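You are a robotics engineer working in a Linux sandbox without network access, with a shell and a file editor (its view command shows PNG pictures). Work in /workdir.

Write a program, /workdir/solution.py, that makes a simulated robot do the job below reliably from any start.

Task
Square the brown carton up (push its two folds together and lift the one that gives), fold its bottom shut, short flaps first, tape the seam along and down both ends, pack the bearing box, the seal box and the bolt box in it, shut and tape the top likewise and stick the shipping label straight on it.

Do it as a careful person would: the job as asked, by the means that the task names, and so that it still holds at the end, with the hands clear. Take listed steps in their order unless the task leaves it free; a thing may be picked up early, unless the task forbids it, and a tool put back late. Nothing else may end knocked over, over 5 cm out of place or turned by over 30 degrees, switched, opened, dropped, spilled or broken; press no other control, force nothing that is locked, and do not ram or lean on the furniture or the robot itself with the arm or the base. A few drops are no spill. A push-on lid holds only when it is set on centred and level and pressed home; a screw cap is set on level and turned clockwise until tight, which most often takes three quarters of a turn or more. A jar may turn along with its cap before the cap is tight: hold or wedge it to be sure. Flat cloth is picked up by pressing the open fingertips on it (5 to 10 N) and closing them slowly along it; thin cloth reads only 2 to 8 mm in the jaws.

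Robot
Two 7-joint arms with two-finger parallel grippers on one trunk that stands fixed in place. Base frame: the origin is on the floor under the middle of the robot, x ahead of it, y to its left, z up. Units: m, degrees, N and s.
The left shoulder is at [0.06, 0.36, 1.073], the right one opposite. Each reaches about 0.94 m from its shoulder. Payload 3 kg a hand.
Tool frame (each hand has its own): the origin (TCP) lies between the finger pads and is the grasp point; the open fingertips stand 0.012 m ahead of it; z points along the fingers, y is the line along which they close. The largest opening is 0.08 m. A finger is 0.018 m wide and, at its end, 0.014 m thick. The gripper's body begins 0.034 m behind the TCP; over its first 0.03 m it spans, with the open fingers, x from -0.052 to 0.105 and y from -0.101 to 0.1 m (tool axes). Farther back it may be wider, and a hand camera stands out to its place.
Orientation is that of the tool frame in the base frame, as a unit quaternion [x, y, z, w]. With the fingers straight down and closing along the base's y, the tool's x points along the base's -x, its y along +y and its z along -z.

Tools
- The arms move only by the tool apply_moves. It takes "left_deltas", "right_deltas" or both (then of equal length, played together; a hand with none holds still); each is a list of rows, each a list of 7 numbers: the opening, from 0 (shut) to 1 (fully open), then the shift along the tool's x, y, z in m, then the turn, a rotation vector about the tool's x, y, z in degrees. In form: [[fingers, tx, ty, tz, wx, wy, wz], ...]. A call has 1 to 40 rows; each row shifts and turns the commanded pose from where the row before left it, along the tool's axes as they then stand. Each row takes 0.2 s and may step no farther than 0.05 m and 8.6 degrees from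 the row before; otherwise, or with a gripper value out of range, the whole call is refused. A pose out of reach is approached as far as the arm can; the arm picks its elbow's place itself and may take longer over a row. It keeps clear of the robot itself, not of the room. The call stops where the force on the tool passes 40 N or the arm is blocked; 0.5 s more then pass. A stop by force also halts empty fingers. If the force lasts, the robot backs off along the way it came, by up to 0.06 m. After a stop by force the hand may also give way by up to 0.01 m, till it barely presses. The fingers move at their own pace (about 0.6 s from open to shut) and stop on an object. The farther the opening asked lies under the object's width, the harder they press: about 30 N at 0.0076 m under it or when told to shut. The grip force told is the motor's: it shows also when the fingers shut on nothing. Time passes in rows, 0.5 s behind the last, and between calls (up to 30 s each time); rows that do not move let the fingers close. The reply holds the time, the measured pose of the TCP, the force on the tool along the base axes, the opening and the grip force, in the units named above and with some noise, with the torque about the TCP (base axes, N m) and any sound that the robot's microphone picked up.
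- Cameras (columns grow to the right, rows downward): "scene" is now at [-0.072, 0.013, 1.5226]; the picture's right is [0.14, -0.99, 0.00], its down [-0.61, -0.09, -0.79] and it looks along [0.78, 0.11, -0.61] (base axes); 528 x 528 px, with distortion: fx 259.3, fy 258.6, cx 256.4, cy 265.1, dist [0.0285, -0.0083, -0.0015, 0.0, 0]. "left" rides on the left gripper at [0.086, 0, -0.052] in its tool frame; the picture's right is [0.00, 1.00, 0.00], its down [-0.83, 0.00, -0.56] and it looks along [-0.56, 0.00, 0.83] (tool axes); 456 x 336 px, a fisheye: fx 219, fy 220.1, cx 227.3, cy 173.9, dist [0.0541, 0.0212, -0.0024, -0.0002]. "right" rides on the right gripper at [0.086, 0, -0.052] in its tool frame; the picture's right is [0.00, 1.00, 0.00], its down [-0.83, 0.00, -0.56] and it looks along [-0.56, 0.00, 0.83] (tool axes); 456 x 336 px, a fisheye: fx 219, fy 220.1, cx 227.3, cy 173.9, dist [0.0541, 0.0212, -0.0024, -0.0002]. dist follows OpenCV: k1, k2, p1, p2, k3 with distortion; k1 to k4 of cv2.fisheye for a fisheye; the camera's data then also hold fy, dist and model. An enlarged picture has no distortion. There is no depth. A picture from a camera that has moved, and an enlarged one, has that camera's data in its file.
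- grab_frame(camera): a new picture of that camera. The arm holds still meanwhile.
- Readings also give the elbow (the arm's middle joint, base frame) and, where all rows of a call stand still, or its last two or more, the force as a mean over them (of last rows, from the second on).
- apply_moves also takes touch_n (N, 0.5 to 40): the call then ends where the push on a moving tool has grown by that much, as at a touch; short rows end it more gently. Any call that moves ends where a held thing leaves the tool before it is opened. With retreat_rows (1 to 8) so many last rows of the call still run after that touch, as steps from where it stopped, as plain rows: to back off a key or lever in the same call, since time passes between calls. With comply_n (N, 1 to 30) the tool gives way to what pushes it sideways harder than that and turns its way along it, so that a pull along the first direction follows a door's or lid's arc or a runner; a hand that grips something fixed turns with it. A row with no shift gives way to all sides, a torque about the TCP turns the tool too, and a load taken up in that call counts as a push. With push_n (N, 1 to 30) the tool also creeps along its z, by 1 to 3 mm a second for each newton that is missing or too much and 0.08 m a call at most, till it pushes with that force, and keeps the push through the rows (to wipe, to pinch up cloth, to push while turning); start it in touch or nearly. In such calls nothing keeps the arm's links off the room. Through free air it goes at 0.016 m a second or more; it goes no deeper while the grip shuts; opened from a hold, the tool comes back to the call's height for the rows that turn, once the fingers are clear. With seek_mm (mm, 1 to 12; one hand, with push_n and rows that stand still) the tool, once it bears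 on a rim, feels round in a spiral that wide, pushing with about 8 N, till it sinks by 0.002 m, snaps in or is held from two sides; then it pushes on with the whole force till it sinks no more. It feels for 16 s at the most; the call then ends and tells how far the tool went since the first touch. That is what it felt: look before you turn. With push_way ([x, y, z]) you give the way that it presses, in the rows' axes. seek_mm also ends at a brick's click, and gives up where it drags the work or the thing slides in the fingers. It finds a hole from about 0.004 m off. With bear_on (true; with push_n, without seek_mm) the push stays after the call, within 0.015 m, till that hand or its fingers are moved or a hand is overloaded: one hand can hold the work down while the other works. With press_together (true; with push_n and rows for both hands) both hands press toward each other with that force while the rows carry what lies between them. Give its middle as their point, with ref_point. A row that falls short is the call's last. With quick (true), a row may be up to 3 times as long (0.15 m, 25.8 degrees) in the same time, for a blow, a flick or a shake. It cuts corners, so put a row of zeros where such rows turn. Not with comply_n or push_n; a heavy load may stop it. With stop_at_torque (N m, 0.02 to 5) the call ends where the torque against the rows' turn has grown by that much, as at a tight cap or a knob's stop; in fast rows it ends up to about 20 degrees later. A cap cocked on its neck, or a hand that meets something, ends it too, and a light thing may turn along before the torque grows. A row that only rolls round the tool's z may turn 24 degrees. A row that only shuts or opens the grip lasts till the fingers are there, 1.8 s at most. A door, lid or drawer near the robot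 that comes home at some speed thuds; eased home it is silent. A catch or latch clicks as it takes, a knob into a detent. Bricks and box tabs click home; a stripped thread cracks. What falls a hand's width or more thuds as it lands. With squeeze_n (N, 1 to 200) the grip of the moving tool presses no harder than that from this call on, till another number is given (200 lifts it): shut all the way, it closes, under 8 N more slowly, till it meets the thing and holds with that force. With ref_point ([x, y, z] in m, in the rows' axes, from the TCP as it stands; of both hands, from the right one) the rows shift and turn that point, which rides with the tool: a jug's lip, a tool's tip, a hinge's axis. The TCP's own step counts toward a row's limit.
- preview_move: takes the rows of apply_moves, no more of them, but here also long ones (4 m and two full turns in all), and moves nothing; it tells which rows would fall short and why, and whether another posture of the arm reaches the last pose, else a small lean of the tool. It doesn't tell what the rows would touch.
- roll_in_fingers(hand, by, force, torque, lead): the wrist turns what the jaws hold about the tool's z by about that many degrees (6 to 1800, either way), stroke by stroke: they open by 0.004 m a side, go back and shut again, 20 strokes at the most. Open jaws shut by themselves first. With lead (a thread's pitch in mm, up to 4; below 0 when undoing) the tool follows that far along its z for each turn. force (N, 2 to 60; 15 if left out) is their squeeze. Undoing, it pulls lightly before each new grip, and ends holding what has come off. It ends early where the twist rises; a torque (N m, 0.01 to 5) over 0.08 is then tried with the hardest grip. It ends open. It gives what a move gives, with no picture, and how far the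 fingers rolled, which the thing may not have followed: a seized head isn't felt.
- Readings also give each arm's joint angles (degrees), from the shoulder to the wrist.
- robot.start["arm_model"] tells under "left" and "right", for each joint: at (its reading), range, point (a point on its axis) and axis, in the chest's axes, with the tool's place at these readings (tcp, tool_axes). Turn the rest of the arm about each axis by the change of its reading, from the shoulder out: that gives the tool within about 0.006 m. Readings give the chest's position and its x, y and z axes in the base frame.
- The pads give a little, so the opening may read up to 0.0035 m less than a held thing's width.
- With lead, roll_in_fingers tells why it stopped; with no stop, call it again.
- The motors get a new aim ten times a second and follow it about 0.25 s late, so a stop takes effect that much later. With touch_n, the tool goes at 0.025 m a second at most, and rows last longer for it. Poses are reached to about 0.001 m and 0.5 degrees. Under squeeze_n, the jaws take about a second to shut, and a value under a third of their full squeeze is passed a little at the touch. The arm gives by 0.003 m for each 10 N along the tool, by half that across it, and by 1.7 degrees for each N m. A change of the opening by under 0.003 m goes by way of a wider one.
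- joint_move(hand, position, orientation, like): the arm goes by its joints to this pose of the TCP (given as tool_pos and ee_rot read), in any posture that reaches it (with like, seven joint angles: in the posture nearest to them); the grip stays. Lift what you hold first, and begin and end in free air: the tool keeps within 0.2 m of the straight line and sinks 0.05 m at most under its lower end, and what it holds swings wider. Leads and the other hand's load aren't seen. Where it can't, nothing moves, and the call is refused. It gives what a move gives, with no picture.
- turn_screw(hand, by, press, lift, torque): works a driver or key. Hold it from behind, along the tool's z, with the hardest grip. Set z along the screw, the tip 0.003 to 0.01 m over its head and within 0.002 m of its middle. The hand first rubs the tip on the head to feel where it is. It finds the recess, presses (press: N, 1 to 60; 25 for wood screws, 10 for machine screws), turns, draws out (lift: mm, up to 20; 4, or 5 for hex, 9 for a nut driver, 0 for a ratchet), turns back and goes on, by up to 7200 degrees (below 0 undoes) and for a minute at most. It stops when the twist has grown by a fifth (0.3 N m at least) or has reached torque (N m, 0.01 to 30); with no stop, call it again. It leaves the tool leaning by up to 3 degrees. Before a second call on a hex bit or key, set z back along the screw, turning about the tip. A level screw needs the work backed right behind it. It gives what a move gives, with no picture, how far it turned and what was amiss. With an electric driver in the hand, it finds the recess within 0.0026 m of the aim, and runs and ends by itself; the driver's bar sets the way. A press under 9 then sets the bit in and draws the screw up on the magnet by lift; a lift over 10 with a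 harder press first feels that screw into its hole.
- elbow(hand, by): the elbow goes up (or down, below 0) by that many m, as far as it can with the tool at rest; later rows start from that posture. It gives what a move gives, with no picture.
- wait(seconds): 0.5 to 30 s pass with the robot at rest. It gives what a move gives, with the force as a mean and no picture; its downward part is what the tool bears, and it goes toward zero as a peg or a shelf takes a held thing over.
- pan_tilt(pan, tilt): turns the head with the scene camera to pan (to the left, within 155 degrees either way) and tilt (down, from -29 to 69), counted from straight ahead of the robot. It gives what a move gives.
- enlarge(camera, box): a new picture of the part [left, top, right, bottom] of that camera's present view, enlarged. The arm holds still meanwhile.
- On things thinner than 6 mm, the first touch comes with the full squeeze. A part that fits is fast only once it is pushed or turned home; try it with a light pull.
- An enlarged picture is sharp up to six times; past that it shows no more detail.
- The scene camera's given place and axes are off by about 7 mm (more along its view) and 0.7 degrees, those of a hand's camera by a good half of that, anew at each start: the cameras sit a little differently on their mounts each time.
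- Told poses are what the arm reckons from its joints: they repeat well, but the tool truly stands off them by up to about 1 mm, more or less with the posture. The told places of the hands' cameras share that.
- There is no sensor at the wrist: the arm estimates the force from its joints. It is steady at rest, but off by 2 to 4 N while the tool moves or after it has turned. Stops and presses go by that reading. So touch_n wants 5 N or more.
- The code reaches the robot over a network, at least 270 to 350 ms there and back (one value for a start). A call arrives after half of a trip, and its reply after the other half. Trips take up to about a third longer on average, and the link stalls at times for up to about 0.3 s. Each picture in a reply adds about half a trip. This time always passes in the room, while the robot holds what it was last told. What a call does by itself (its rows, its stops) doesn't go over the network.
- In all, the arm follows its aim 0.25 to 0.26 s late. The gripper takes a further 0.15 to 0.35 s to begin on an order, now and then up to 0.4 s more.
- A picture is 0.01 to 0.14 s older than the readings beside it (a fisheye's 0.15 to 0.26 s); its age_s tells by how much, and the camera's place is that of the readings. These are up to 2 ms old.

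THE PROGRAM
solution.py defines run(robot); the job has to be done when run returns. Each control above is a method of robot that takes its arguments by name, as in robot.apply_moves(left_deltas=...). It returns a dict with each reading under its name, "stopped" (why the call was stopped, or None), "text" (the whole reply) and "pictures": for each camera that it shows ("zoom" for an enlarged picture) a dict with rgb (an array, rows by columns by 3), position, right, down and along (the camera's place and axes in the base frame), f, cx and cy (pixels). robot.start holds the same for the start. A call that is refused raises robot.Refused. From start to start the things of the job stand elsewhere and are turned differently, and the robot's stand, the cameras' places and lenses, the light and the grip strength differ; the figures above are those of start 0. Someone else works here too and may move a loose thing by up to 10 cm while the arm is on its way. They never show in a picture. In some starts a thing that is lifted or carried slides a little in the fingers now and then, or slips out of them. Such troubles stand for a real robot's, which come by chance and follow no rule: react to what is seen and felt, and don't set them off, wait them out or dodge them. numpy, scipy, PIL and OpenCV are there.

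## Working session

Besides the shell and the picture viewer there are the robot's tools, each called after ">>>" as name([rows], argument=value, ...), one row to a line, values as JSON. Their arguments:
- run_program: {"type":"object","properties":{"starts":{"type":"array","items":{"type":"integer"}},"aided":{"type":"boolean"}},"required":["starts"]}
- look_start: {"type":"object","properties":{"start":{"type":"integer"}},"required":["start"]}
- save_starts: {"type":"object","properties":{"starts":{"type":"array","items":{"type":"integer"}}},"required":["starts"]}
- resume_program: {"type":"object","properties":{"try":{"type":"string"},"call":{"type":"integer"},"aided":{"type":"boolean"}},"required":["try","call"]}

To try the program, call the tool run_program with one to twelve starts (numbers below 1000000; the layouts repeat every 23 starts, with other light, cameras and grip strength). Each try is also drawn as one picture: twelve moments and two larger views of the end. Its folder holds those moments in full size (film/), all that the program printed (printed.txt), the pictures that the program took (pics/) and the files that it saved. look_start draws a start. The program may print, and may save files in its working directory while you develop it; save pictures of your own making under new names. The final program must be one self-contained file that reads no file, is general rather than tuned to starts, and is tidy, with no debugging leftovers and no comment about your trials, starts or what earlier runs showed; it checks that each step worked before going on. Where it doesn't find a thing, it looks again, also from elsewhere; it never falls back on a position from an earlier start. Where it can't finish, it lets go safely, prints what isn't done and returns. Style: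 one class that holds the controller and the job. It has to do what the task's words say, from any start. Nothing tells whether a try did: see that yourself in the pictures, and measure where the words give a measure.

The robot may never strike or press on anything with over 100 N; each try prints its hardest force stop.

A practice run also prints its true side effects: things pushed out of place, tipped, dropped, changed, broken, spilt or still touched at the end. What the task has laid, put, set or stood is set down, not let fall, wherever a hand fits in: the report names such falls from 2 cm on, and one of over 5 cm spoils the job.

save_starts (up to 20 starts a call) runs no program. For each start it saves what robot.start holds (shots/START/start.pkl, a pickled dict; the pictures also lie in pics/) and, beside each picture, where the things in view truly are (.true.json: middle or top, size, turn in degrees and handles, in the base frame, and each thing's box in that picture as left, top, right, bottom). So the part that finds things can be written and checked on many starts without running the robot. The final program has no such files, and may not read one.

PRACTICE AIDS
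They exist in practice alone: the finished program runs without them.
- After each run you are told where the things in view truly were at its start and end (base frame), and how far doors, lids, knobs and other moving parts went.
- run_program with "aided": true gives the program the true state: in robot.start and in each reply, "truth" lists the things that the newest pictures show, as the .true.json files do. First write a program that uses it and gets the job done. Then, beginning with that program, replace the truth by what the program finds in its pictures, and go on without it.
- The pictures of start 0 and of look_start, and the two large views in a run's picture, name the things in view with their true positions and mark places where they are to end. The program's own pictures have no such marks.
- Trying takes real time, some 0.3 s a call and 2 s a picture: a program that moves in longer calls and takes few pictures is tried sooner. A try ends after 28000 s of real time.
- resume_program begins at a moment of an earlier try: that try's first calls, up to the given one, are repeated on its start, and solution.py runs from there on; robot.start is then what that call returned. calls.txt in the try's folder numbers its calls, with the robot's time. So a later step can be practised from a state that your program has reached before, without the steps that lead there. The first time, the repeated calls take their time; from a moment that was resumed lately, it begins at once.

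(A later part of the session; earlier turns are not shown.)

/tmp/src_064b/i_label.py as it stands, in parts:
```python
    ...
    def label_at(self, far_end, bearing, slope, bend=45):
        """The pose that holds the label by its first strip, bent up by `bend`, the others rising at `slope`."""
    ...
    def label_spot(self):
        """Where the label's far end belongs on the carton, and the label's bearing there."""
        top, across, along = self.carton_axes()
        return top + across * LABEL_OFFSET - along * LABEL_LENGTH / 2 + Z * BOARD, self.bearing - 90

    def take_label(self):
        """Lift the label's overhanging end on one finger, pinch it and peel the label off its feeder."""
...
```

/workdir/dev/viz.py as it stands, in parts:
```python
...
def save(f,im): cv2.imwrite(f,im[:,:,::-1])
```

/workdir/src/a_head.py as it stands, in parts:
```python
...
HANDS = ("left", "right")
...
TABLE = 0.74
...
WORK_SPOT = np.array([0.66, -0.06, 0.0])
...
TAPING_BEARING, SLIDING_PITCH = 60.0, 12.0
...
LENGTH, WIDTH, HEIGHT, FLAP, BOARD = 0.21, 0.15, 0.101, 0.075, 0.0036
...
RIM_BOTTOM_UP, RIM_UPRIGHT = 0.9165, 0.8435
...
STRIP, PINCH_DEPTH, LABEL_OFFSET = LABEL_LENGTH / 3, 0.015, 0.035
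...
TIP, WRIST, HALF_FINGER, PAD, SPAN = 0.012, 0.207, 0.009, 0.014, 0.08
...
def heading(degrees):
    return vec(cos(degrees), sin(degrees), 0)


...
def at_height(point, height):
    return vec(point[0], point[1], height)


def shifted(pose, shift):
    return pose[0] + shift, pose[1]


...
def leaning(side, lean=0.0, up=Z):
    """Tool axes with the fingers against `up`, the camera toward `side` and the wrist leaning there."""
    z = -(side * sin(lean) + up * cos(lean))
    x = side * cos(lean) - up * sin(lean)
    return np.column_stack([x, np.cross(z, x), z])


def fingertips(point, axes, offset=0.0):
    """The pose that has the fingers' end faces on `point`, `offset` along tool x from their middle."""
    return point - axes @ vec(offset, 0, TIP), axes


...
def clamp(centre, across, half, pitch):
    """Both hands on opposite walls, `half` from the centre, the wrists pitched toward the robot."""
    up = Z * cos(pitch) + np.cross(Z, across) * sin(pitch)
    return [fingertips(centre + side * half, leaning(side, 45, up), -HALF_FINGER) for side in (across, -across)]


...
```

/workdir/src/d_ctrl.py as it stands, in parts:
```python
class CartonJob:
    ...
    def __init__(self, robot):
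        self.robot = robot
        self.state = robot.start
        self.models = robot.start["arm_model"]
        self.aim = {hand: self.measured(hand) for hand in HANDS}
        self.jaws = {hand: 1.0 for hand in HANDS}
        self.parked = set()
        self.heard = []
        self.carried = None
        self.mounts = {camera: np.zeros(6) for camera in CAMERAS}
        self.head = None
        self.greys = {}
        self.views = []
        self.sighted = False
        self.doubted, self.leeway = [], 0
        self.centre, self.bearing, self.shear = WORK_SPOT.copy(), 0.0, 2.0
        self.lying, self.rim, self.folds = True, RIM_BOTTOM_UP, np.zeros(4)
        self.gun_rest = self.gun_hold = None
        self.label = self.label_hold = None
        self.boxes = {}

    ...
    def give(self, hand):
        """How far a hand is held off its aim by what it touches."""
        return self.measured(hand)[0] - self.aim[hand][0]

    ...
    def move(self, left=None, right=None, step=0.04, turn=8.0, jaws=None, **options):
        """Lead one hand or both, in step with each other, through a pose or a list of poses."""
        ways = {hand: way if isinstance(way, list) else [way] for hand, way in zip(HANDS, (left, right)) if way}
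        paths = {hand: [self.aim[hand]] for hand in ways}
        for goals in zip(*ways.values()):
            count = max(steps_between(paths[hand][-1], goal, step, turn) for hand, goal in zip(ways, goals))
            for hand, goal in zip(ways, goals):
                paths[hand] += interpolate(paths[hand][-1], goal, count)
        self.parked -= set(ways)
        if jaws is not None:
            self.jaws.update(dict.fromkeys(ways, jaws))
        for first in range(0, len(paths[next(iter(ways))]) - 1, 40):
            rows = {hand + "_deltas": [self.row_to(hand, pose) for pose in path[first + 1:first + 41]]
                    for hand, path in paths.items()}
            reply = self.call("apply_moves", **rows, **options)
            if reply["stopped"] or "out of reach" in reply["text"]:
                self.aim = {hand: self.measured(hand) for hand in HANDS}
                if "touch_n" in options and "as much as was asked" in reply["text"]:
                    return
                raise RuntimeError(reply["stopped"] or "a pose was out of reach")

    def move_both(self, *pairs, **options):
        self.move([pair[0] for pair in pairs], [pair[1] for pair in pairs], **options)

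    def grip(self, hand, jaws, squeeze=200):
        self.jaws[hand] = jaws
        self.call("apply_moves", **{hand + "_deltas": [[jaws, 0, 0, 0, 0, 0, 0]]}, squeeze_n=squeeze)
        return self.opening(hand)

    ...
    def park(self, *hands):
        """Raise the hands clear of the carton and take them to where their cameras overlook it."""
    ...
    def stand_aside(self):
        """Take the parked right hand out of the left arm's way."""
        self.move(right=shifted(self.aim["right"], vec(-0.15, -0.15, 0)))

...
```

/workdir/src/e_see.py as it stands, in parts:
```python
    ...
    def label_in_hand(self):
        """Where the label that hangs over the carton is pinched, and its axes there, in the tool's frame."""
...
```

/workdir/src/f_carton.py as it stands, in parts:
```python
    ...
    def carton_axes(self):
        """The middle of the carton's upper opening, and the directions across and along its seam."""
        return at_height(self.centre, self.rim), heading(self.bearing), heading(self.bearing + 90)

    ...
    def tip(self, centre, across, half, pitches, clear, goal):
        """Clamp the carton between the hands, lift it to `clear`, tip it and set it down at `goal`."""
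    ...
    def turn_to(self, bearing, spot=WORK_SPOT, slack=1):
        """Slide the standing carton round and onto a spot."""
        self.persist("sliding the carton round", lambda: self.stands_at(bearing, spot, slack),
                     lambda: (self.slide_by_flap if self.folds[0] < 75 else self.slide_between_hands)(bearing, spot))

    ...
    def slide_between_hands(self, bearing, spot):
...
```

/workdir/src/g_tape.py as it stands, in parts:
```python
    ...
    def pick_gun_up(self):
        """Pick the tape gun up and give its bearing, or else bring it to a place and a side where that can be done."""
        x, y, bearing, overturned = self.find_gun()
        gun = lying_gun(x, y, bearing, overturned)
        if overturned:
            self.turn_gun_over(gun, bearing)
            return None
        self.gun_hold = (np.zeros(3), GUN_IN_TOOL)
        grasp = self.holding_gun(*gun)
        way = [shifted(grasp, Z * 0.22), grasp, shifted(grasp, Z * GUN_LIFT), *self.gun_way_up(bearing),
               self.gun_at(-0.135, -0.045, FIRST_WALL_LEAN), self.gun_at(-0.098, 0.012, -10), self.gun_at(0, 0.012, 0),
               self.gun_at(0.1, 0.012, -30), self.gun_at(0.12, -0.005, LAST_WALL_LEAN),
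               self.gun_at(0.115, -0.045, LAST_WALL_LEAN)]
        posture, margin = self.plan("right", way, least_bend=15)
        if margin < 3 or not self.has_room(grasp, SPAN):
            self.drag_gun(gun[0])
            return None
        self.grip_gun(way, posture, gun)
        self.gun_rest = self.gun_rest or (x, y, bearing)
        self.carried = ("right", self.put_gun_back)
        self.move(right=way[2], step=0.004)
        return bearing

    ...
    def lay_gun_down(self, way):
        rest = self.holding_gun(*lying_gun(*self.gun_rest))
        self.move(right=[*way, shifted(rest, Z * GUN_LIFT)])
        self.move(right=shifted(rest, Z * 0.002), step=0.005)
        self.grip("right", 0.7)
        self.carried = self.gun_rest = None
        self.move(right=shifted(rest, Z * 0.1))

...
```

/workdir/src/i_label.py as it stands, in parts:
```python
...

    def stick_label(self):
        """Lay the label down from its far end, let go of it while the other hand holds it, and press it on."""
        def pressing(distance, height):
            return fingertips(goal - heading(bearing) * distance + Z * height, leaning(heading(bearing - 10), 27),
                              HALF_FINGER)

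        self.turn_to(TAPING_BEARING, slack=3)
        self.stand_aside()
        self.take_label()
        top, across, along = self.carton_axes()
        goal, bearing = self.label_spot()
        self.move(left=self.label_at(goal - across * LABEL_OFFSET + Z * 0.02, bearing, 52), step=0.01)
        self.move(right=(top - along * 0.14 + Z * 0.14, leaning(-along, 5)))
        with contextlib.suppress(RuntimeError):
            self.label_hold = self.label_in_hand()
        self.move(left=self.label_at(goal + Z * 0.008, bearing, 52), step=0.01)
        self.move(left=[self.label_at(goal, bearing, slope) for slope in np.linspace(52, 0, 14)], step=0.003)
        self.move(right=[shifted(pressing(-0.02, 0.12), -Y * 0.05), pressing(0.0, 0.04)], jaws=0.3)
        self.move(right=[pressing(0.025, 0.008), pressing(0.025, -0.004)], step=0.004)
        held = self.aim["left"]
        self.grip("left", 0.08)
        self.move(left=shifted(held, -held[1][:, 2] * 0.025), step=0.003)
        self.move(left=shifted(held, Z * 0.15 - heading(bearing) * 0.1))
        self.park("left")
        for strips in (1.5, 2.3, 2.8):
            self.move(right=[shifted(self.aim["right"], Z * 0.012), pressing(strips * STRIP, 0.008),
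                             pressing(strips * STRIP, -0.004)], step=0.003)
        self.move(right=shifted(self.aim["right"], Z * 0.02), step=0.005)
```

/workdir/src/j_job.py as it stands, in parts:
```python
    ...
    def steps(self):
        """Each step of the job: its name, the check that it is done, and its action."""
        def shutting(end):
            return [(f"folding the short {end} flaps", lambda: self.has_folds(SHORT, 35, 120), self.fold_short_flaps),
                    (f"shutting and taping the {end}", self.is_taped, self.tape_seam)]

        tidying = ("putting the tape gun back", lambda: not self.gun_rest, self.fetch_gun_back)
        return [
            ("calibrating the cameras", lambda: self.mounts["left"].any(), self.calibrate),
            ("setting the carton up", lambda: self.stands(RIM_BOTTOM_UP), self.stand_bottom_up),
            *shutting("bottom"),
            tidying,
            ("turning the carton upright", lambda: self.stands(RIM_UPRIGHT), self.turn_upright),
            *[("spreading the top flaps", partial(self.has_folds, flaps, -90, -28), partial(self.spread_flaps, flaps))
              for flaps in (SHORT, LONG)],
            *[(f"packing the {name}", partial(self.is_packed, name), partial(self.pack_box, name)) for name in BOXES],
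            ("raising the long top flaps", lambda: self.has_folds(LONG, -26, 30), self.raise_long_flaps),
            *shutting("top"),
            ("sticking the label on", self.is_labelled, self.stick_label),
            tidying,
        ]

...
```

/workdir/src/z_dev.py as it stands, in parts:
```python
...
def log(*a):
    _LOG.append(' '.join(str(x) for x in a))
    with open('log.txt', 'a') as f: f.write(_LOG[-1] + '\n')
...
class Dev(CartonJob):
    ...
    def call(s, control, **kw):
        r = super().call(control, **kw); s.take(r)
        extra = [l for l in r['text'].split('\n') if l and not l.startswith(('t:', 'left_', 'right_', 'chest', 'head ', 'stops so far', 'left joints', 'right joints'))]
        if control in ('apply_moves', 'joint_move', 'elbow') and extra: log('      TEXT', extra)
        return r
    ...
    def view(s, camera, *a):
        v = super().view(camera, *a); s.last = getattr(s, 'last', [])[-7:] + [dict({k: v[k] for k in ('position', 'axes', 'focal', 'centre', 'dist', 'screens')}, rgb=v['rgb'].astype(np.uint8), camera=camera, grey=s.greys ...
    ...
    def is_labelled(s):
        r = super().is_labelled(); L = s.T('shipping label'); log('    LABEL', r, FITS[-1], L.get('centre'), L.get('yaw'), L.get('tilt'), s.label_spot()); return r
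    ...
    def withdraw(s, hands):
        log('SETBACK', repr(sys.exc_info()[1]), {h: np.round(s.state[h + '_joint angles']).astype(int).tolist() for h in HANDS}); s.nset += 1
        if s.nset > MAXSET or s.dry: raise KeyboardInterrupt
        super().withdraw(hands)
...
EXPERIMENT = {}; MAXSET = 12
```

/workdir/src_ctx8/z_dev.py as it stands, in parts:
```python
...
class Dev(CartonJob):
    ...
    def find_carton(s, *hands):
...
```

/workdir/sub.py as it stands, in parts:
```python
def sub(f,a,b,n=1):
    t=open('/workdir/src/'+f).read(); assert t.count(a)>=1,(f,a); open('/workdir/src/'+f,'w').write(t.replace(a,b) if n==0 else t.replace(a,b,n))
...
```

View /tmp/m.png

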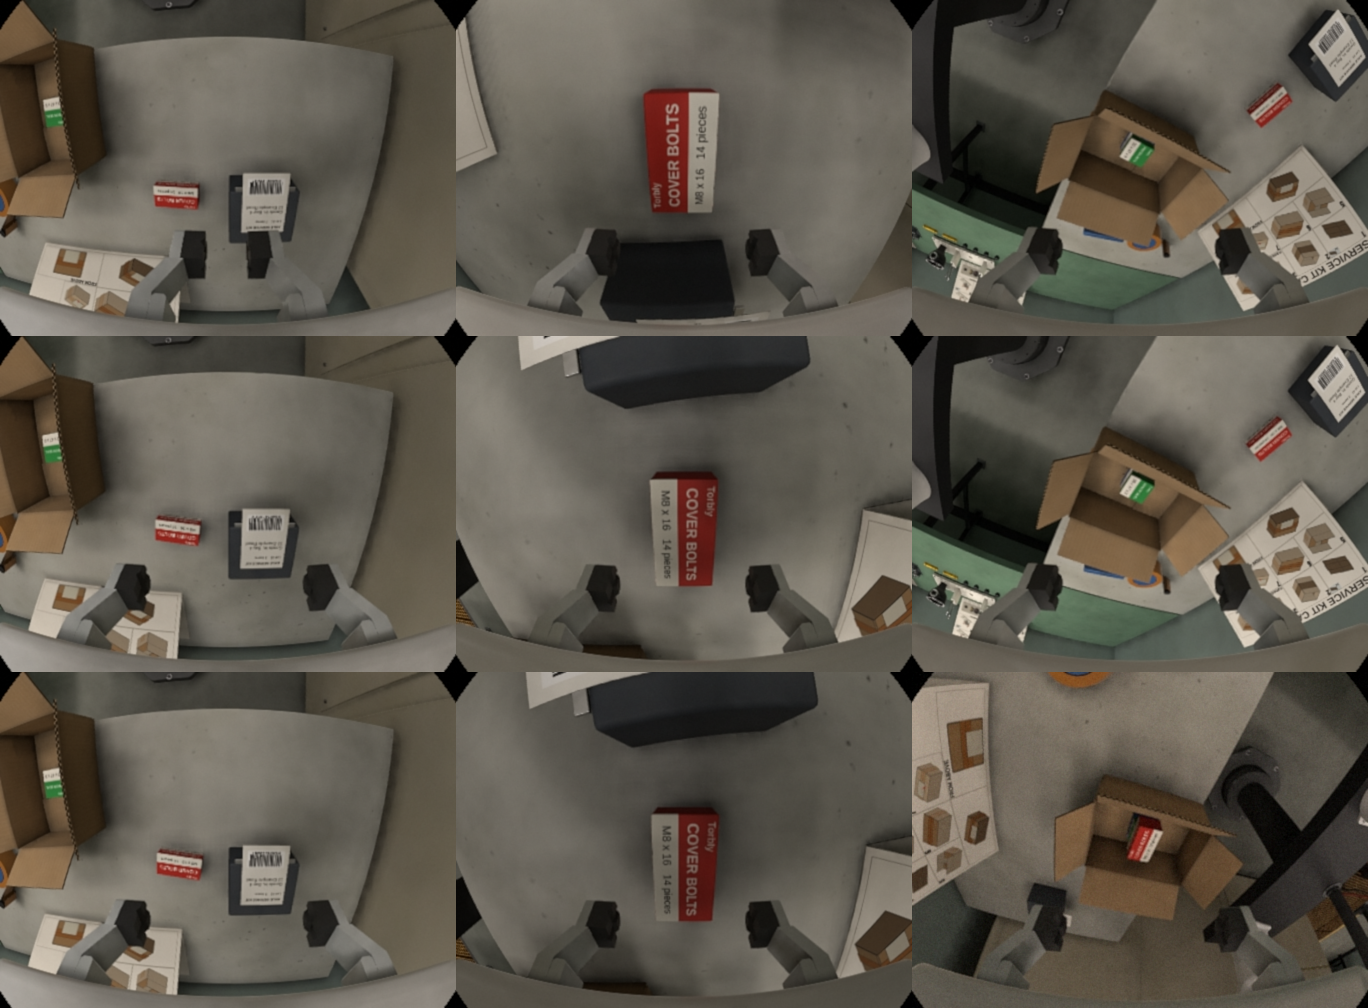

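```bash
cd /workdir && sed -n 355,400p runs/070_start101/calls.txt | tr '\n' ';' | sed 's/apply_moves/am/g'; echo; for r in 068_start72 067_start46 062_start3; do echo "--- $r"; grep -n -B7 -A2 "SETBACK.*left hand): the held" runs/$r/log.txt | cut -c1-260 | head -24; done
```

```text
355 788.2 s grab_frame;356 792.3 s am;357 794.3 s am;358 795.8 s am;359 798.2 s am;360 799.6 s am;361 801.3 s am;362 803.2 s am;363 804.9 s am;364 809.0 s joint_move;365 811.6 s joint_move;366 813.5 s am;367 813.8 s grab_frame;368 814.4 s grab_frame;369 818.4 s am;370 820.6 s joint_move;371 821.0 s grab_frame;372 821.7 s grab_frame;373 825.4 s joint_move;374 827.3 s am;375 827.6 s grab_frame;376 831.5 s am;377 833.5 s am;378 834.8 s am;379 837.5 s am;380 839.2 s am;381 840.9 s am;382 842.8 s am;383 844.5 s am;384 847.5 s joint_move;385 849.7 s joint_move;386 851.4 s am;387 851.7 s grab_frame;388 852.4 s grab_frame;389 856.7 s am;390 858.9 s joint_move;391 859.2 s grab_frame;392 859.8 s grab_frame;393 863.9 s joint_move;394 865.5 s am;395 866.0 s grab_frame;396 869.9 s am;397 871.9 s am;398 873.3 s am;399 876.8 s am;400 877.1 s enlarge;
--- 068_start72
314-  pack_box:1618        t763 | l [770 114 838] e[-0.2 -0.4 -0.1] F[9 1 8] o65 w87.5[-37.9,-37.4,-34.2,-37.0]
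315-    CONF 48 bolt box [-0. -1.] a0.86
316-  pack_box:1620        t767 | l [770 115 768] e[-0.   0.9  0.1] F[ 0  1 -2] o65 w87.5[-37.9,-37.4,-34.2,-37.0]
317-  pack_box:1624        t769 | l [770 115 768] e[-0.1  0.7  0.2] F[ 0  1 -2] o45 w87.5[-37.9,-37.4,-34.2,-37.0]
318-  pack_box:1627        t771 | l [770 114 788] e[0.2 0.1 0.5] F[0 1 2] o35 w87.5[-37.9,-37.4,-34.2,-37.0]
319-      TEXT ['stopped in row 1 (left hand): the held thing left the tool; the commanded pose is now the measured one']
320-  pack_box:1628        t772 | l [770 114 789] e[0. 0. 0.] F[ 0  0 -1] o0 w87.5[-37.9,-37.4,-34.2,-37.0]
321:SETBACK RuntimeError('stopped in row 1 (left hand): the held thing left the tool; the commanded pose is now the measured one') {'left': [32, 58, -21, 76, 44, 50, 87], 'right': [-10, -7, 6, 123, 9, 68, -116]}
322-  withdraw:849         t773 | l [770 114 789] e[-0.1 -0.2 -0.6] F[0 0 0] o12 w87.5[-37.9,-37.4,-34.2,-37.0]
323-  withdraw:850         t775 | l [770 119 828] e[ 0.3 -0.6 -0.5] F[ 0 -1 -3] o12 w87.5[-37.9,-37.4,-34.2,-37.0]
--- 067_start46
--- 062_start3
```

```bash
cd /workdir && grep -n "gun_rest" src/*.py | cut -c1-170; cat > /tmp/e.py <<'E'
from sub import *
sub('src/d_ctrl.py',"""        self.gun_rest = self.gun_hold = None
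        self.label = self.label_hold = None
""","""        self.gun_rest, self.gun_hold, self.gun_away = None, None, False
        self.label, self.label_hold, self.label_pressed = None, None, False
""")
sub('src/g_tape.py',"""        self.gun_rest = self.gun_rest or (x, y, bearing)
""","""        self.gun_rest, self.gun_away = self.gun_rest or (x, y, bearing), True
""")
sub('src/g_tape.py',"""        self.carried = self.gun_rest = None
""","""        self.carried, self.gun_away = None, False
""")
sub('src/j_job.py',"lambda: not self.gun_rest,","lambda: not self.gun_away,")
sub('src/j_job.py',"""            ("sticking the label on", self.is_labelled, self.stick_label),
""","""            ("sticking the label on", self.is_labelled, self.stick_label),
            ("pressing the label down", lambda: self.label_pressed, self.press_label),
""")
s=open('src/i_label.py').read()
i=s.index("    def stick_label(self):")
s=s[:i]+'''    def on_label(self, distance, height):
        """The right hand's fingertips over the label's place on the carton, at a distance from its far end."""
        goal, bearing = self.label_spot()
        return fingertips(goal - heading(bearing) * distance + Z * height, leaning(heading(bearing - 10), 27),
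                          HALF_FINGER)

    def stick_label(self):
        """Lay the label down from its far end, let go of it while the other hand holds it, and press it on."""
        self.turn_to(TAPING_BEARING, slack=3)
        self.stand_aside()
        self.take_label()
        top, across, along = self.carton_axes()
        goal, bearing = self.label_spot()
        self.move(left=self.label_at(goal - across * LABEL_OFFSET + Z * 0.02, bearing, 52), step=0.01)
        self.move(right=(top - along * 0.14 + Z * 0.14, leaning(-along, 5)))
        with contextlib.suppress(RuntimeError):
            self.label_hold = self.label_in_hand()
        self.move(left=self.label_at(goal + Z * 0.008, bearing, 52), step=0.01)
        self.move(left=[self.label_at(goal, bearing, slope) for slope in np.linspace(52, 0, 14)], step=0.003)
        self.move(right=[shifted(self.on_label(-0.02, 0.12), -Y * 0.05), self.on_label(0.0, 0.04)], jaws=0.3)
        self.move(right=[self.on_label(0.025, 0.008), self.on_label(0.025, -0.004)], step=0.004)
        held = self.aim["left"]
        self.grip("left", 0.08)
        self.move(left=shifted(held, -held[1][:, 2] * 0.025), step=0.003)
        self.move(left=shifted(held, Z * 0.15 - heading(bearing) * 0.1))
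        self.press_label()

    def press_label(self):
        """Press the laid label on from its far end to its near one, and feel that each press bears."""
        self.park("left")
        self.move(right=self.on_label(0.025, 0.012), step=0.02, jaws=0.3)
        for strips in (0.6, 1.5, 2.3, 2.8):
            above = self.on_label(strips * STRIP, 0.008)
            self.move(right=[above, self.on_label(strips * STRIP, -0.004)], step=0.003)
            if self.give("right")[2] < 0.001:
                raise RuntimeError("the carton is not under the fingers")
            self.move(right=above, step=0.004)
        self.label_pressed = True
        self.park("right")
'''
open('src/i_label.py','w').write(s)
E
PYTHONPATH=. python3 /tmp/e.py; grep -h "stick_label" runs/068_start{69,70,71,74,75,76,77,78,32,52}/log.txt | grep -E " r \[" | awk '{print}' | grep -E "84[0-9]\]|85[0-9]\]" | cut -c1-120 | head -50; grep -n "gun_rest\|state" src/z_dev.py | cut -c1-200
```

```text
src/d_ctrl.py:23:        self.gun_rest = self.gun_hold = None
src/g_tape.py:59:        self.gun_rest = self.gun_rest or (x, y, bearing)
src/g_tape.py:125:        rest = self.holding_gun(*lying_gun(*self.gun_rest))
src/g_tape.py:129:        self.carried = self.gun_rest = None
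src/g_tape.py:134:        _, *way = self.gun_way_up(self.gun_rest[2])[::-1]
src/g_tape.py:142:            self.lay_gun_down(map(self.gun_carried, np.linspace(bearing, self.gun_rest[2], 3)))
src/j_job.py:10:        tidying = ("putting the tape gun back", lambda: not self.gun_rest, self.fetch_gun_back)
  stick_label:1694     t1194 | r [705 -47 859] e[ 0.1 -0.7  1.5] F[2 1 3] o24 w87.5[90.1,90.0,89.7,89.8]
  stick_label:1701     t1209 | r [677 -31 859] e[-0.5 -0.9  1.6] F[0 2 4] o24 w87.5[90.0,90.0,89.7,89.7]
10:SKIP = ('robot', 'state', 'models', 'dry', 'before', 'truth', 'fresh', 'views', 'last', 'carried', 'nset')
34:        L = s.state
54:        elif s.where()[:4] != 'park': log(f'  {s.where():20s} jm {hand}', np.round(s.state[hand + '_joint angles']).astype(int))
61:        if SAVE: pickle.dump(dict(views=s.last[-n:], truth=dict(s.truth), state={k: v for k, v in s.state.items() if k not in ('pictures', 'truth')}, job={k: getattr(s, k) for k in ('centre', 'bear
111:        log('SETBACK', repr(sys.exc_info()[1]), {h: np.round(s.state[h + '_joint angles']).astype(int).tolist() for h in HANDS}); s.nset += 1
123:    job.sighted = False; save = lambda i: pickle.dump({k: v for k, v in job.__dict__.items() if k not in SKIP}, open(f'state_{i}_{job.state["t"]}.pkl', 'wb'))
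126:        log(f'== {i} {step[0]} t={job.state["t"]}'); job.doubted, job.leeway = [], 0; save(i)
129:    log(f'== {min(i, LAST) + 1} end t={job.state["t"]}'); save(min(i, LAST) + 1)Traceback (most recent call last):
  File "/tmp/e.py", line 2, in <module>
    sub('src/d_ctrl.py',"""        self.gun_rest = self.gun_hold = None
    ~~~^^^^^^^^^^^^^^^^^^^^^^^^^^^^^^^^^^^^^^^^^^^^^^^^^^^^^^^^^^^^^^^^
            self.label = self.label_hold = None
            ^^^^^^^^^^^^^^^^^^^^^^^^^^^^^^^^^^^
    ""","""        self.gun_rest, self.gun_hold, self.gun_away = None, None, False
    ^^^^^^^^^^^^^^^^^^^^^^^^^^^^^^^^^^^^^^^^^^^^^^^^^^^^^^^^^^^^^^^^^^^^^^^^^^^^^^
            self.label, self.label_hold, self.label_pressed = None, None, False
            ^^^^^^^^^^^^^^^^^^^^^^^^^^^^^^^^^^^^^^^^^^^^^^^^^^^^^^^^^^^^^^^^^^^
    """)
    ^^^^
  File "/workdir/sub.py", line 2, in sub
    t=open('/workdir/src/'+f).read(); assert t.count(a)>=1,(f,a); open('/workdir/src/'+f,'w').write(t.replace(a,b) if n==0 else t.replace(a,b,n))
      ~~~~^^^^^^^^^^^^^^^^^^^
FileNotFoundError: [Errno 2] No such file or directory: '/workdir/src/src/d_ctrl.py'
```

```bash
cd /workdir && cat sub.py; sed -n '/== 14/,/== 15/p' runs/068_start70/log.txt | cut -c1-170; for s in 32 52 69 70 71 72 74 75 76 77 78; do echo -n "$s: "; grep -E "stick_label:(1694|1701)" runs/068_start$s/log.txt | sed -E 's/.*e\[([^]]*)\] F\[([^]]*)\].*/e[\1]F[\2]/' | tr '\n' ' '; echo; done
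```

```text
def sub(f,a,b,n=1):
    t=open('/workdir/src/'+f).read(); assert t.count(a)>=1,(f,a); open('/workdir/src/'+f,'w').write(t.replace(a,b) if n==0 else t.replace(a,b,n))
def between(f,a,b,new):
    """replace from a up to (not including) b; b=None: to the end"""
    t=open('/workdir/src/'+f).read(); i=t.index(a); j=len(t) if b is None else t.index(b,i+1); open('/workdir/src/'+f,'w').write(t[:i]+new+t[j:])
== 14 sticking the label on t=1080.1
  park:826             t1082 | r [ 803 -222 1014] e[ 0.1 -0.2  0.6] F[-1  0  0] o80 w87.5[90.2,90.1,89.8,89.8]
    SEE 65 carton [659 -64  59  86  97  87  89  87] a0.93 err [-1. -0.  0. -4.  7. -4. -1. -2.] cpu 1.4
    LABEL False (array([  0.6767,  -0.034 , -30.5683,   0.8471]), 0.0) [0.788, 0.394, 0.815] -128.0 0 (array([ 0.7258, -0.063 ,  0.8471]), np.float64(-30.5683229652712))
  stand_aside:839      t1089 | r [ 562 -372 1093] e[-0.5 -0.4 -0.3] F[-1  0  1] o80 w87.5[90.2,90.1,89.8,89.8]
  overlook:968         jm left [10 26 -4 82  3 84  6]
    SEE 66 label [788 393 -38] a0.79 err [-0. -1.  0.] cpu 0.1
    plan left [  53   61  -84  116  111   81 -196] margin -16 cpu 0.3
    plan left [ 15  21 -29 115  79  42 -19] margin 6 cpu 0.3
  take_label:1667      jm left [ 15  21 -29 115  80  42 -19]
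  take_label:1668      t1097 | l [716 448 903] e[-0.5  0.1 -0.1] F[-8 10 -2] o24 w87.5[90.2,90.1,89.8,89.8]
    CONF 67 label [2. 1.] a1.00
  take_label:1670      t1100 | l [748 424 823] e[ 0.6  0.3 -0.4] F[-10  10  -1] o24 w87.5[90.2,90.1,89.8,89.8]
  take_label:1671      t1103 | l [754 420 840] e[ 0.3  0.1 -0.2] F[-7  9  1] o24 w87.5[90.2,90.1,89.8,89.8]
  take_label:1672      t1105 | l [753 420 840] e[ 0.2  0.3 -0.2] F[-8  9  0] o0 w87.5[90.2,90.1,89.8,89.8]
  take_label:1673      t1109 | l [771 406 894] e[-0.2 -0.1  0.1] F[-8 10  0] o0 w87.5[90.2,90.1,89.8,89.8]
  take_label:1674      t1117 | l [662 -25 980] e[-0.7  0.2 -0.4] F[-7 10  0] o0 w87.5[90.2,90.1,89.8,89.8]
  stick_label:1687     t1119 | l [647 -56 952] e[0.5 0.3 0.2] F[-7 10  0] o0 w87.5[90.2,90.1,89.8,89.8]
  stick_label:1688     t1122 | r [ 780 -135  984] e[0.1 0.5 0.7] F[-3 -2  2] o80 w87.5[90.2,90.1,89.8,89.8]
    SEE 68 held label [ 1  1  0 13] a0.96 err None cpu 0.0
  stick_label:1691     t1124 | l [663 -28 940] e[-0.  -0.3  0. ] F[-9  9  0] o0 w87.5[90.2,90.1,89.8,89.8]
  stick_label:1692     t1130 | l [637 -13 873] e[-0.2 -0.2  0.2] F[-8  9  0] o0 w87.5[90.1,90.1,89.8,89.8]
  stick_label:1693     t1133 | r [724 -62 902] e[ 0.2 -0.2 -0. ] F[-2 -2  2] o24 w87.5[90.1,90.1,89.8,89.8]
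  stick_label:1694     t1136 | r [703 -48 860] e[0.8 1.  2.4] F[-2 -1  6] o24 w87.5[90.1,90.1,89.8,89.8]
  stick_label:1696     t1138 | l [638 -13 873] e[0.6 0.1 0.2] F[-9  9  0] o7 w87.5[90.1,90.1,89.8,89.8]
  stick_label:1697     t1141 | l [622  -4 890] e[-0.4  0.1  0.1] F[-8  9 -1] o7 w87.5[90.1,90.1,89.8,89.8]
  stick_label:1698     t1142 | l [ 551   38 1022] e[-0.5  0.3 -1.1] F[-8  9 -1] o7 w87.5[90.1,90.1,89.8,89.8]
  park:834             t1148 | l [ 565  104 1094] e[-0.2 -0.1  0.1] F[0 1 0] o80 w87.5[90.1,90.1,89.8,89.8]
  stick_label:1701     t1153 | r [675 -32 860] e[0.2 0.6 2.3] F[-3 -2  6] o25 w87.5[90.1,90.1,89.7,89.7]
  stick_label:1701     t1157 | r [649 -16 860] e[0.1 0.5 2.4] F[-3 -2  6] o24 w87.5[90.0,90.1,89.7,89.7]
  stick_label:1701     t1161 | r [632  -7 860] e[0.2 0.3 2.3] F[-3 -2  6] o25 w87.5[90.0,90.0,89.7,89.7]
  stick_label:1703     t1163 | r [632  -7 878] e[ 0.2  0.1 -0.2] F[-1 -2  1] o24 w87.5[90.0,90.0,89.7,89.7]
  park:826             t1164 | r [ 632   -7 1013] e[-0.1  0.4 -0.3] F[ 0 -2  2] o24 w87.5[90.0,90.0,89.7,89.7]
  park:834             t1168 | r [ 713 -221 1093] e[ 0.6  0.4 -0.5] F[-1 -1  1] o80 w87.5[90.0,90.0,89.7,89.7]
    SEE 69 carton [659 -63  59  87  97  86  90  87] a0.78 err [-1.  0. -0. -3.  7. -4.  0. -3.] cpu 1.4
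    LABEL True (array([  0.6743,  -0.0342, -30.6906,   0.8451]), np.float64(1.0)) [0.675, -0.033, 0.845] -121.0 0 (array([ 0.7255, -0.0625,  0.8471]), np.float64(-30.6985
== 15 putting the tape gun back t=1167.7
32: e[0.5 0.6 2.4]F[ 6 -2  5] e[0.  0.2 2.5]F[ 5 -3  5] e[-0.   0.4  2.5]F[ 5 -2  4] e[0.6 0.3 2.5]F[ 9 -3  4] 
52: e[0.1 1.1 2.6]F[0 1 5] e[0.3 0.4 2.6]F[-1  3  4] e[ 0.2 -0.2  2.3]F[0 3 5] e[0.1 0.6 2.2]F[-1  3  4] 
69: e[0.3 0.3 1.9]F[-4 -1  4] e[ 0.1 -0.   2.3]F[-3 -1  5] e[0.  0.8 2.5]F[-1 -1  5] e[0.1 0.3 2.1]F[-3 -2  5] 
70: e[0.8 1.  2.4]F[-2 -1  6] e[0.2 0.6 2.3]F[-3 -2  6] e[0.1 0.5 2.4]F[-3 -2  6] e[0.2 0.3 2.3]F[-3 -2  6] 
71: e[ 0.1 -0.7  1.5]F[2 1 3] e[-0.5 -0.9  1.6]F[0 2 4] e[-0.1 -1.   1.8]F[-2  0  4] e[ 0.  -0.7  1.7]F[0 1 4] 
72: e[0.3 0.4 2.4]F[-2 -4  4] e[0.4 0.3 2.5]F[ 0 -2  2] e[0.5 0.2 2.6]F[ 1 -3  3] e[0.7 0.4 2.4]F[ 0 -3  1] 
74: e[0.7 1.1 2.2]F[ 1 -2  4] e[0.7 0.7 2.2]F[ 0 -3  1] e[0.7 0.1 2.2]F[ 0 -3  3] e[0.6 0.7 2.3]F[ 1 -2  0] 
75: e[0.8 0.2 2.9]F[1 0 9] e[0.3 0.1 2.6]F[-1  1  8] e[0.1 0.3 2.8]F[1 1 9] e[ 0.3 -0.   2.7]F[0 2 9] 
76: e[0.8 0.5 2.5]F[-1 -3  1] e[0.  0.2 2.4]F[-2 -3  3] e[ 0.3 -0.3  2.5]F[-5 -3  2] e[0.5 0.3 2.6]F[-2  0  3] 
77: e[0.5 0.1 3.4]F[-6 -1  8] e[0.6 0.2 2.5]F[-4 -2  6] e[ 0.4 -0.   2.5]F[-5 -1  7] e[0.6 0.7 2.6]F[-8 -1  7] 
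78: e[ 1.2 -0.6  2.3]F[-2 -5  7] e[ 0.4 -1.   2.2]F[-3 -5  7] e[-0.1 -0.7  2.4]F[-4 -7  6] e[ 0.5 -0.5  2.3]F[-3 -6  5] 
```

```bash
cd /workdir && sed -i "s#sub('src/#sub('#" /tmp/e.py && sed -i 's/self.on_label(strips \* STRIP, -0.004)/self.on_label(strips * STRIP, -0.007)/; s/\[2\] < 0.001:/[2] < 0.0015:/' /tmp/e.py && PYTHONPATH=. python3 /tmp/e.py && tail -16 src/i_label.py && sed -n 115,130p src/z_dev.py | cut -c1-330; ls exp | tail -3; cat exp/$(ls -t exp | head -1) | head -30
```

```text
        self.move(left=shifted(held, -held[1][:, 2] * 0.025), step=0.003)
        self.move(left=shifted(held, Z * 0.15 - heading(bearing) * 0.1))
        self.press_label()

    def press_label(self):
        """Press the laid label on from its far end to its near one, and feel that each press bears."""
        self.park("left")
        self.move(right=self.on_label(0.025, 0.012), step=0.02, jaws=0.3)
        for strips in (0.6, 1.5, 2.3, 2.8):
            above = self.on_label(strips * STRIP, 0.008)
            self.move(right=[above, self.on_label(strips * STRIP, -0.007)], step=0.003)
            if self.give("right")[2] < 0.0015:
                raise RuntimeError("the carton is not under the fingers")
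            self.move(right=above, step=0.004)
        self.label_pressed = True
        self.park("right")
def shows_tape(view, run, across):
    red, _, blue = np.moveaxis(log_colours(view["rgb"]), 2, 0); w = sample(red - blue, project(view, np.linspace(*run, 20) + np.outer((-0.007, 0.007, -0.055, -0.045, 0.045, 0.055), across)[:, None])); d = w[:2] - np.median(w[2:], axis=0)
    r = _st(view, run, across); log(f'    TAPE{"" if r and np.percentile(d, 30) > .4 else "!"} {r}', np.round(np.percentile(d, [10, 30, 50]), 2)); return r
FITS = []; _fit = fit_outline
def fit_outline(*a, **k): FITS.append(_fit(*a, **k)); return FITS[-1]
def run(robot):
    job = Dev(robot); job.nset = 0
    if STATE: job.__dict__.update({k: v for k, v in pickle.loads(base64.b64decode(STATE)).items() if k not in SKIP})
    job.sighted = False; save = lambda i: pickle.dump({k: v for k, v in job.__dict__.items() if k not in SKIP}, open(f'state_{i}_{job.state["t"]}.pkl', 'wb'))
    for i, step in enumerate(job.steps()):
        if i < FIRST or i > LAST: continue
        log(f'== {i} {step[0]} t={job.state["t"]}'); job.doubted, job.leeway = [], 0; save(i)
        try: EXPERIMENT[i](job) if i in EXPERIMENT else job.persist(*step)
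        except (RuntimeError, KeyboardInterrupt) as e: log('FAILED', repr(e)); return
    log(f'== {min(i, LAST) + 1} end t={job.state["t"]}'); save(min(i, LAST) + 1)
EXPERIMENT = {}; MAXSET = 12
x5.py
x6.py
x7.py
def flip(job):
    job.lying = False; job.rim = RIM_UPRIGHT; job.bearing = 60; job.folds = np.full(4, 90.); job.centre = WORK_SPOT.copy()
    def see():
        x, y, b, o = job.find_gun(); log('GUN', np.round([x, y, b, o], 3)); return lying_gun(x, y, b, o), b
    job.gun_rest = tuple(job.find_gun()[:3])
    g, b = see(); job.drag_gun(g[0])
    g, b = see(); job.turn_gun_over(g, b)
    g, b = see(); job.drag_gun(g[0] + g[1] @ HANDLE)
    job.persist("putting the tape gun back", lambda: not job.gun_rest, job.fetch_gun_back); see()
EXPERIMENT[1] = flip
```

```bash
cd /workdir && cat > exp/x8.py <<'E'
def tilt_test(job):
    job.find_carton(); job.slide_between_hands(90, WORK_SPOT)
    half, pitch = WIDTH / 2 + BOARD, SLIDING_PITCH
    spot = at_height(WORK_SPOT, 0.825); off = 0.825 - (RIM_UPRIGHT - HEIGHT / 2 + 0.001)
    job.move_both(*[clamp(spot, Y, half + 0.018, a) for a in np.linspace(pitch, -56, 12)])
    side = at_height(spot, TABLE + BOARD + LENGTH / 2)
    job.tip(spot, Y, half, (-56, 34), 0.90, side)
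    def look(tag):
        job.view('scene', at_height(WORK_SPOT, 0.87)); log('LOOK', tag, job.truth.get('shipping label'))
    look('90')
    job.move_both(*[clamp(side, Y, half + 0.018, a) for a in np.linspace(34, -56, 12)])
    job.move_both(clamp(side, Y, half - 0.005, -56), step=0.008)
    up = at_height(side, 0.925)
    job.move_both(clamp(up, Y, half - 0.005, -56), step=0.02)
    for a0, a1 in ((-56, -26), (-26, -6)):
        job.move_both(*[clamp(up, Y, half - 0.005, a) for a in np.linspace(a0, a1, 6)]); job.call('wait', seconds=3); look(str(a1 + 146))
    job.move_both(*[clamp(up, Y, half - 0.005, a) for a in np.linspace(-6, -56, 9)])
    job.move_both(clamp(side + Z * 0.01, Y, half - 0.005, -56), step=0.02); job.move_both(clamp(side, Y, half - 0.005, -56), step=0.004)
    job.move_both(clamp(side, Y, half + 0.018, -56), step=0.008)
    job.move_both(*[clamp(side, Y, half + 0.018, a) for a in np.linspace(-56, 34, 12)])
    job.tip(side, Y, half, (34, -56), 0.90, spot)
    job.move_both(*[clamp(spot, Y, half + 0.018, a) for a in np.linspace(-56, pitch, 12)])
    job.find_carton(); job.turn_to(TAPING_BEARING)
def label_test(job):
    job.press_label = lambda: job.move(right=job.on_label(0.025, 0.012), step=0.005)
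    job.find_carton(); job.stick_label(); del job.press_label
    job.withdraw(HANDS); log('labelled', job.is_labelled())
    tilt_test(job)
    job.press_label(); log('labelled', job.is_labelled())
    tilt_test(job)
EXPERIMENT[14] = label_test
E
./build.py --from 068_start70 14 --to 14 --exp exp/x8.py; grep -n "truth" src/z_dev.py | cut -c1-220 | head -8
```

```text
resume 068_start70 call ['481', '1080.1', 's', 'apply_moves']
10:SKIP = ('robot', 'state', 'models', 'dry', 'before', 'truth', 'fresh', 'views', 'last', 'carried', 'nset')
13:        super().__init__(robot); s.dry = hasattr(type(robot), 'report'); s.truth = {}; s.fresh = {}; s.npic = 0; s.take(robot.start)
15:        tr = r.get('truth')
17:            for t in (tr['things'] if isinstance(tr, dict) else tr): s.truth[t['name']] = t; s.fresh[t['name']] = t
37:        g = lambda n: s.truth.get('brown carton ' + n, {}).get('now')
57:    def T(s, name): return s.truth.get(name, {})
61:        if SAVE: pickle.dump(dict(views=s.last[-n:], truth=dict(s.truth), state={k: v for k, v in s.state.items() if k not in ('pictures', 'truth')}, job={k: getattr(s, k) for k in ('centre', 'bearing', 'rim', 'shear'
64:        T = s.truth; yaw = lambda a: math.degrees(math.atan2(a[1], a[0]))
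```

>>> resume_program(try="068_start70", call=481, aided=true)

```text
start 70: the program ran to its end; ended at 1440 s after 156 calls; force stops 0; side effects: none; picture: runs/071_start70/film.png
truly, at the start (base frame, m): brown carton middle [0.667, 0.077, 0.742], turned -89.0 degrees; bearing box middle [0.609, 0.339, 0.752], turned -65.0 degrees; brown carton inside top [0.622, 0.076, 0.818], turned -89.0 degrees; seal box middle [0.66, 0.25, 0.75], turned -120.0 degrees; bolt box middle [0.894, 0.223, 0.757], turned -91.0 degrees; shipping label middle [0.788, 0.394, 0.815], turned -128.0 degrees; brown carton back bottom flap middle [0.581, -0.075, 0.751], turned to 0.0 degrees (shut 90.0, open 0.0); brown carton back wall middle [0.67, -0.073, 0.751], turned to 178.0 degrees (shut 90.0, open 0.0); brown carton front bottom flap middle [0.578, 0.075, 0.742], turned to 0.0 degrees (shut 90.0, open 0.0); brown carton left bottom flap middle [0.582, 0.105, 0.748], turned to 0.0 degrees (shut 90.0, open 0.0); brown carton left wall middle [0.666, 0.107, 0.748], turned to 2.0 degrees (shut 90.0, open 0.0); brown carton back top flap middle [0.758, -0.072, 0.751], turned to 0.0 degrees (shut 90.0, open 0.0); label feeder middle [0.808, 0.378, 0.777], turned -128.0 degrees; brown carton front top flap middle [0.756, 0.078, 0.742], turned to 0.0 degrees (shut 90.0, open 0.0); brown carton left top flap middle [0.751, 0.108, 0.748], turned to 0.0 degrees (shut 90.0, open 0.0)
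truly, at the end (base frame, m): brown carton middle [0.698, -0.139, 0.848], turned 93.0 degrees; shipping label middle [0.639, -0.03, 0.848], turned -88.0 degrees; brown carton left wall middle [0.694, -0.066, 0.955], turned to 87.5 degrees (shut 90.0, open 0.0); brown carton left top flap middle [0.647, -0.069, 0.917], turned to 89.7 degrees (shut 90.0, open 0.0); brown carton front bottom flap middle [0.747, -0.098, 0.85], turned to 89.7 degrees (shut 90.0, open 0.0); brown carton front top flap middle [0.645, -0.103, 0.85], turned to 89.8 degrees (shut 90.0, open 0.0); brown carton back top flap middle [0.641, -0.026, 0.847], turned to 89.5 degrees (shut 90.0, open 0.0); brown carton back wall middle [0.69, 0.015, 0.849], turned to 92.5 degrees (shut 90.0, open 0.0); blue tape gun middle [0.802, -0.326, 0.769], turned 37.0 degrees; brown carton right top flap middle [0.647, -0.06, 0.78], turned to 89.7 degrees (shut 90.0, open 0.0); brown carton right wall middle [0.694, -0.057, 0.742], turned to 87.5 degrees (shut 90.0, open 0.0)
truly, parts that move: brown carton back bottom flap turns from 90 (shut) to 0 (open) degrees: 0 at the start, -0.2 to 90.3 on the way, 89.5 at the end; brown carton back wall turns from 90 (shut) to 0 (open) degrees: 178 at the start, 45 to 178 on the way, 92.5 at the end; brown carton front bottom flap turns from 90 (shut) to 0 (open) degrees: 0 at the start, -0.1 to 90.4 on the way, 89.7 at the end; brown carton left bottom flap turns from 90 (shut) to 0 (open) degrees: 0 at the start, 0 to 110.3 on the way, 89.7 at the end; brown carton left wall turns from 90 (shut) to 0 (open) degrees: 2 at the start, 2 to 135 on the way, 87.5 at the end; brown carton back top flap turns from 90 (shut) to 0 (open) degrees: 0 at the start, -78.3 to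 90.3 on the way, 89.5 at the end; brown carton front top flap turns from 90 (shut) to 0 (open) degrees: 0 at the start, -78.3 to 90.4 on the way, 89.8 at the end; brown carton left top flap turns from 90 (shut) to 0 (open) degrees: 0 at the start, -75.3 to 106.8 on the way, 89.7 at the end
```

```bash
cd /workdir && grep -E "LOOK|labelled|FAILED|SETBACK|press_label|HEARD|TEXT" runs/071_start70/log.txt | cut -c1-230; ls runs/071_start70/pics | grep png | tr '\n' ' '
```

```text
SETBACK None {'left': [42, 7, 3, 126, 102, -11, -2], 'right': [6, 54, 22, 69, 6, 73, -121]}
labelled True
LOOK 90 {'name': 'shipping label', 'centre': [0.647, -0.025, 0.848], 'size': [0.076, 0.114, 0.0], 'yaw': -91.0, 'tilt': 90, 'foot_top_z': [0.79, 0.907]}
LOOK 120 {'name': 'shipping label', 'centre': [0.687, -0.027, 0.948], 'size': [0.076, 0.114, 0.0], 'yaw': -90.0, 'tilt': 49, 'foot_top_z': [0.904, 0.992]}
LOOK 140 {'name': 'shipping label', 'centre': [0.689, -0.027, 0.958], 'size': [0.076, 0.114, 0.0], 'yaw': -90.0, 'tilt': 51, 'foot_top_z': [0.913, 1.003]}
  press_label:1712     t1289 | r [706 -46 874] e[ 0.  -0.3  0.6] F[-1 -1  3] o24 w87.5[89.9,89.7,89.7,89.7]
  press_label:1715     t1292 | r [708 -47 860] e[ 0.3 -0.1  5.5] F[-6 -2 13] o25 w87.5[89.9,89.7,89.7,89.7]
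  press_label:1718     t1293 | r [708 -48 869] e[-0.1 -0.3 -0.6] F[-1 -1  2] o24 w87.5[89.9,89.8,89.7,89.7]
  press_label:1715     t1297 | r [679 -30 861] e[0.7 0.2 5.8] F[-3 -2 14] o24 w87.5[89.9,89.8,89.7,89.7]
  press_label:1718     t1299 | r [678 -30 869] e[-0.   0.  -0.5] F[-2 -2  1] o24 w87.5[89.9,89.8,89.7,89.7]
  press_label:1715     t1303 | r [652 -15 860] e[0.5 0.  5.6] F[-5 -3 14] o25 w87.5[89.9,89.8,89.7,89.7]
  press_label:1718     t1305 | r [652 -15 870] e[ 0.2 -0.3 -0.2] F[-1 -2  2] o24 w87.5[89.9,89.8,89.7,89.7]
  press_label:1715     t1308 | r [636  -5 860] e[0.1 0.2 5.4] F[-5 -4 14] o25 w87.5[89.9,89.8,89.7,89.7]
  press_label:1718     t1310 | r [636  -5 869] e[-0.1  0.3 -0.7] F[-2 -2  0] o24 w87.5[89.9,89.8,89.7,89.7]
labelled True
LOOK 90 {'name': 'shipping label', 'centre': [0.643, -0.025, 0.848], 'size': [0.076, 0.114, 0.0], 'yaw': -92.0, 'tilt': 90, 'foot_top_z': [0.79, 0.907]}
LOOK 120 {'name': 'shipping label', 'centre': [0.663, -0.026, 0.941], 'size': [0.076, 0.114, 0.0], 'yaw': -91.0, 'tilt': 80, 'foot_top_z': [0.885, 0.998]}
LOOK 140 {'name': 'shipping label', 'centre': [0.666, -0.026, 0.952], 'size': [0.076, 0.114, 0.0], 'yaw': -91.0, 'tilt': 79, 'foot_top_z': [0.896, 1.008]}
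FAILED RuntimeError('the carton is not to be seen')
540_left.png 541_right.png 544_left.png 547_left.png 556_right.png 573_left.png 574_right.png 579_zoom.png 588_zoom.png 594_zoom.png 597_zoom.png 614_left.png 615_right.png 619_zoom.png 626_left.png 627_right.png 641_left.png 642_right.png 646_zoom.png 655_zoom.png 661_zoom.png 665_zoom.png 681_left.png 682_right.png 684_left.png 685_right.png 688_left.png 689_right.png 692_left.png 693_right.png 696_left.png 697_right.png 
```

```bash
cd /workdir && python3 - <<'E'
from PIL import Image
fs=['runs/071_start70/pics/%s_zoom.png'%n for n in ('588','594','597','655','661','665')]
W=Image.new('RGB',(450*3,450*2))
for i,f in enumerate(fs):
    im=Image.open(f).crop((114,114,414,414)).resize((450,450),Image.LANCZOS); W.paste(im,(450*(i%3),450*(i//3)))
W.save('/tmp/m.png')
E
```

```text
(no output)
```

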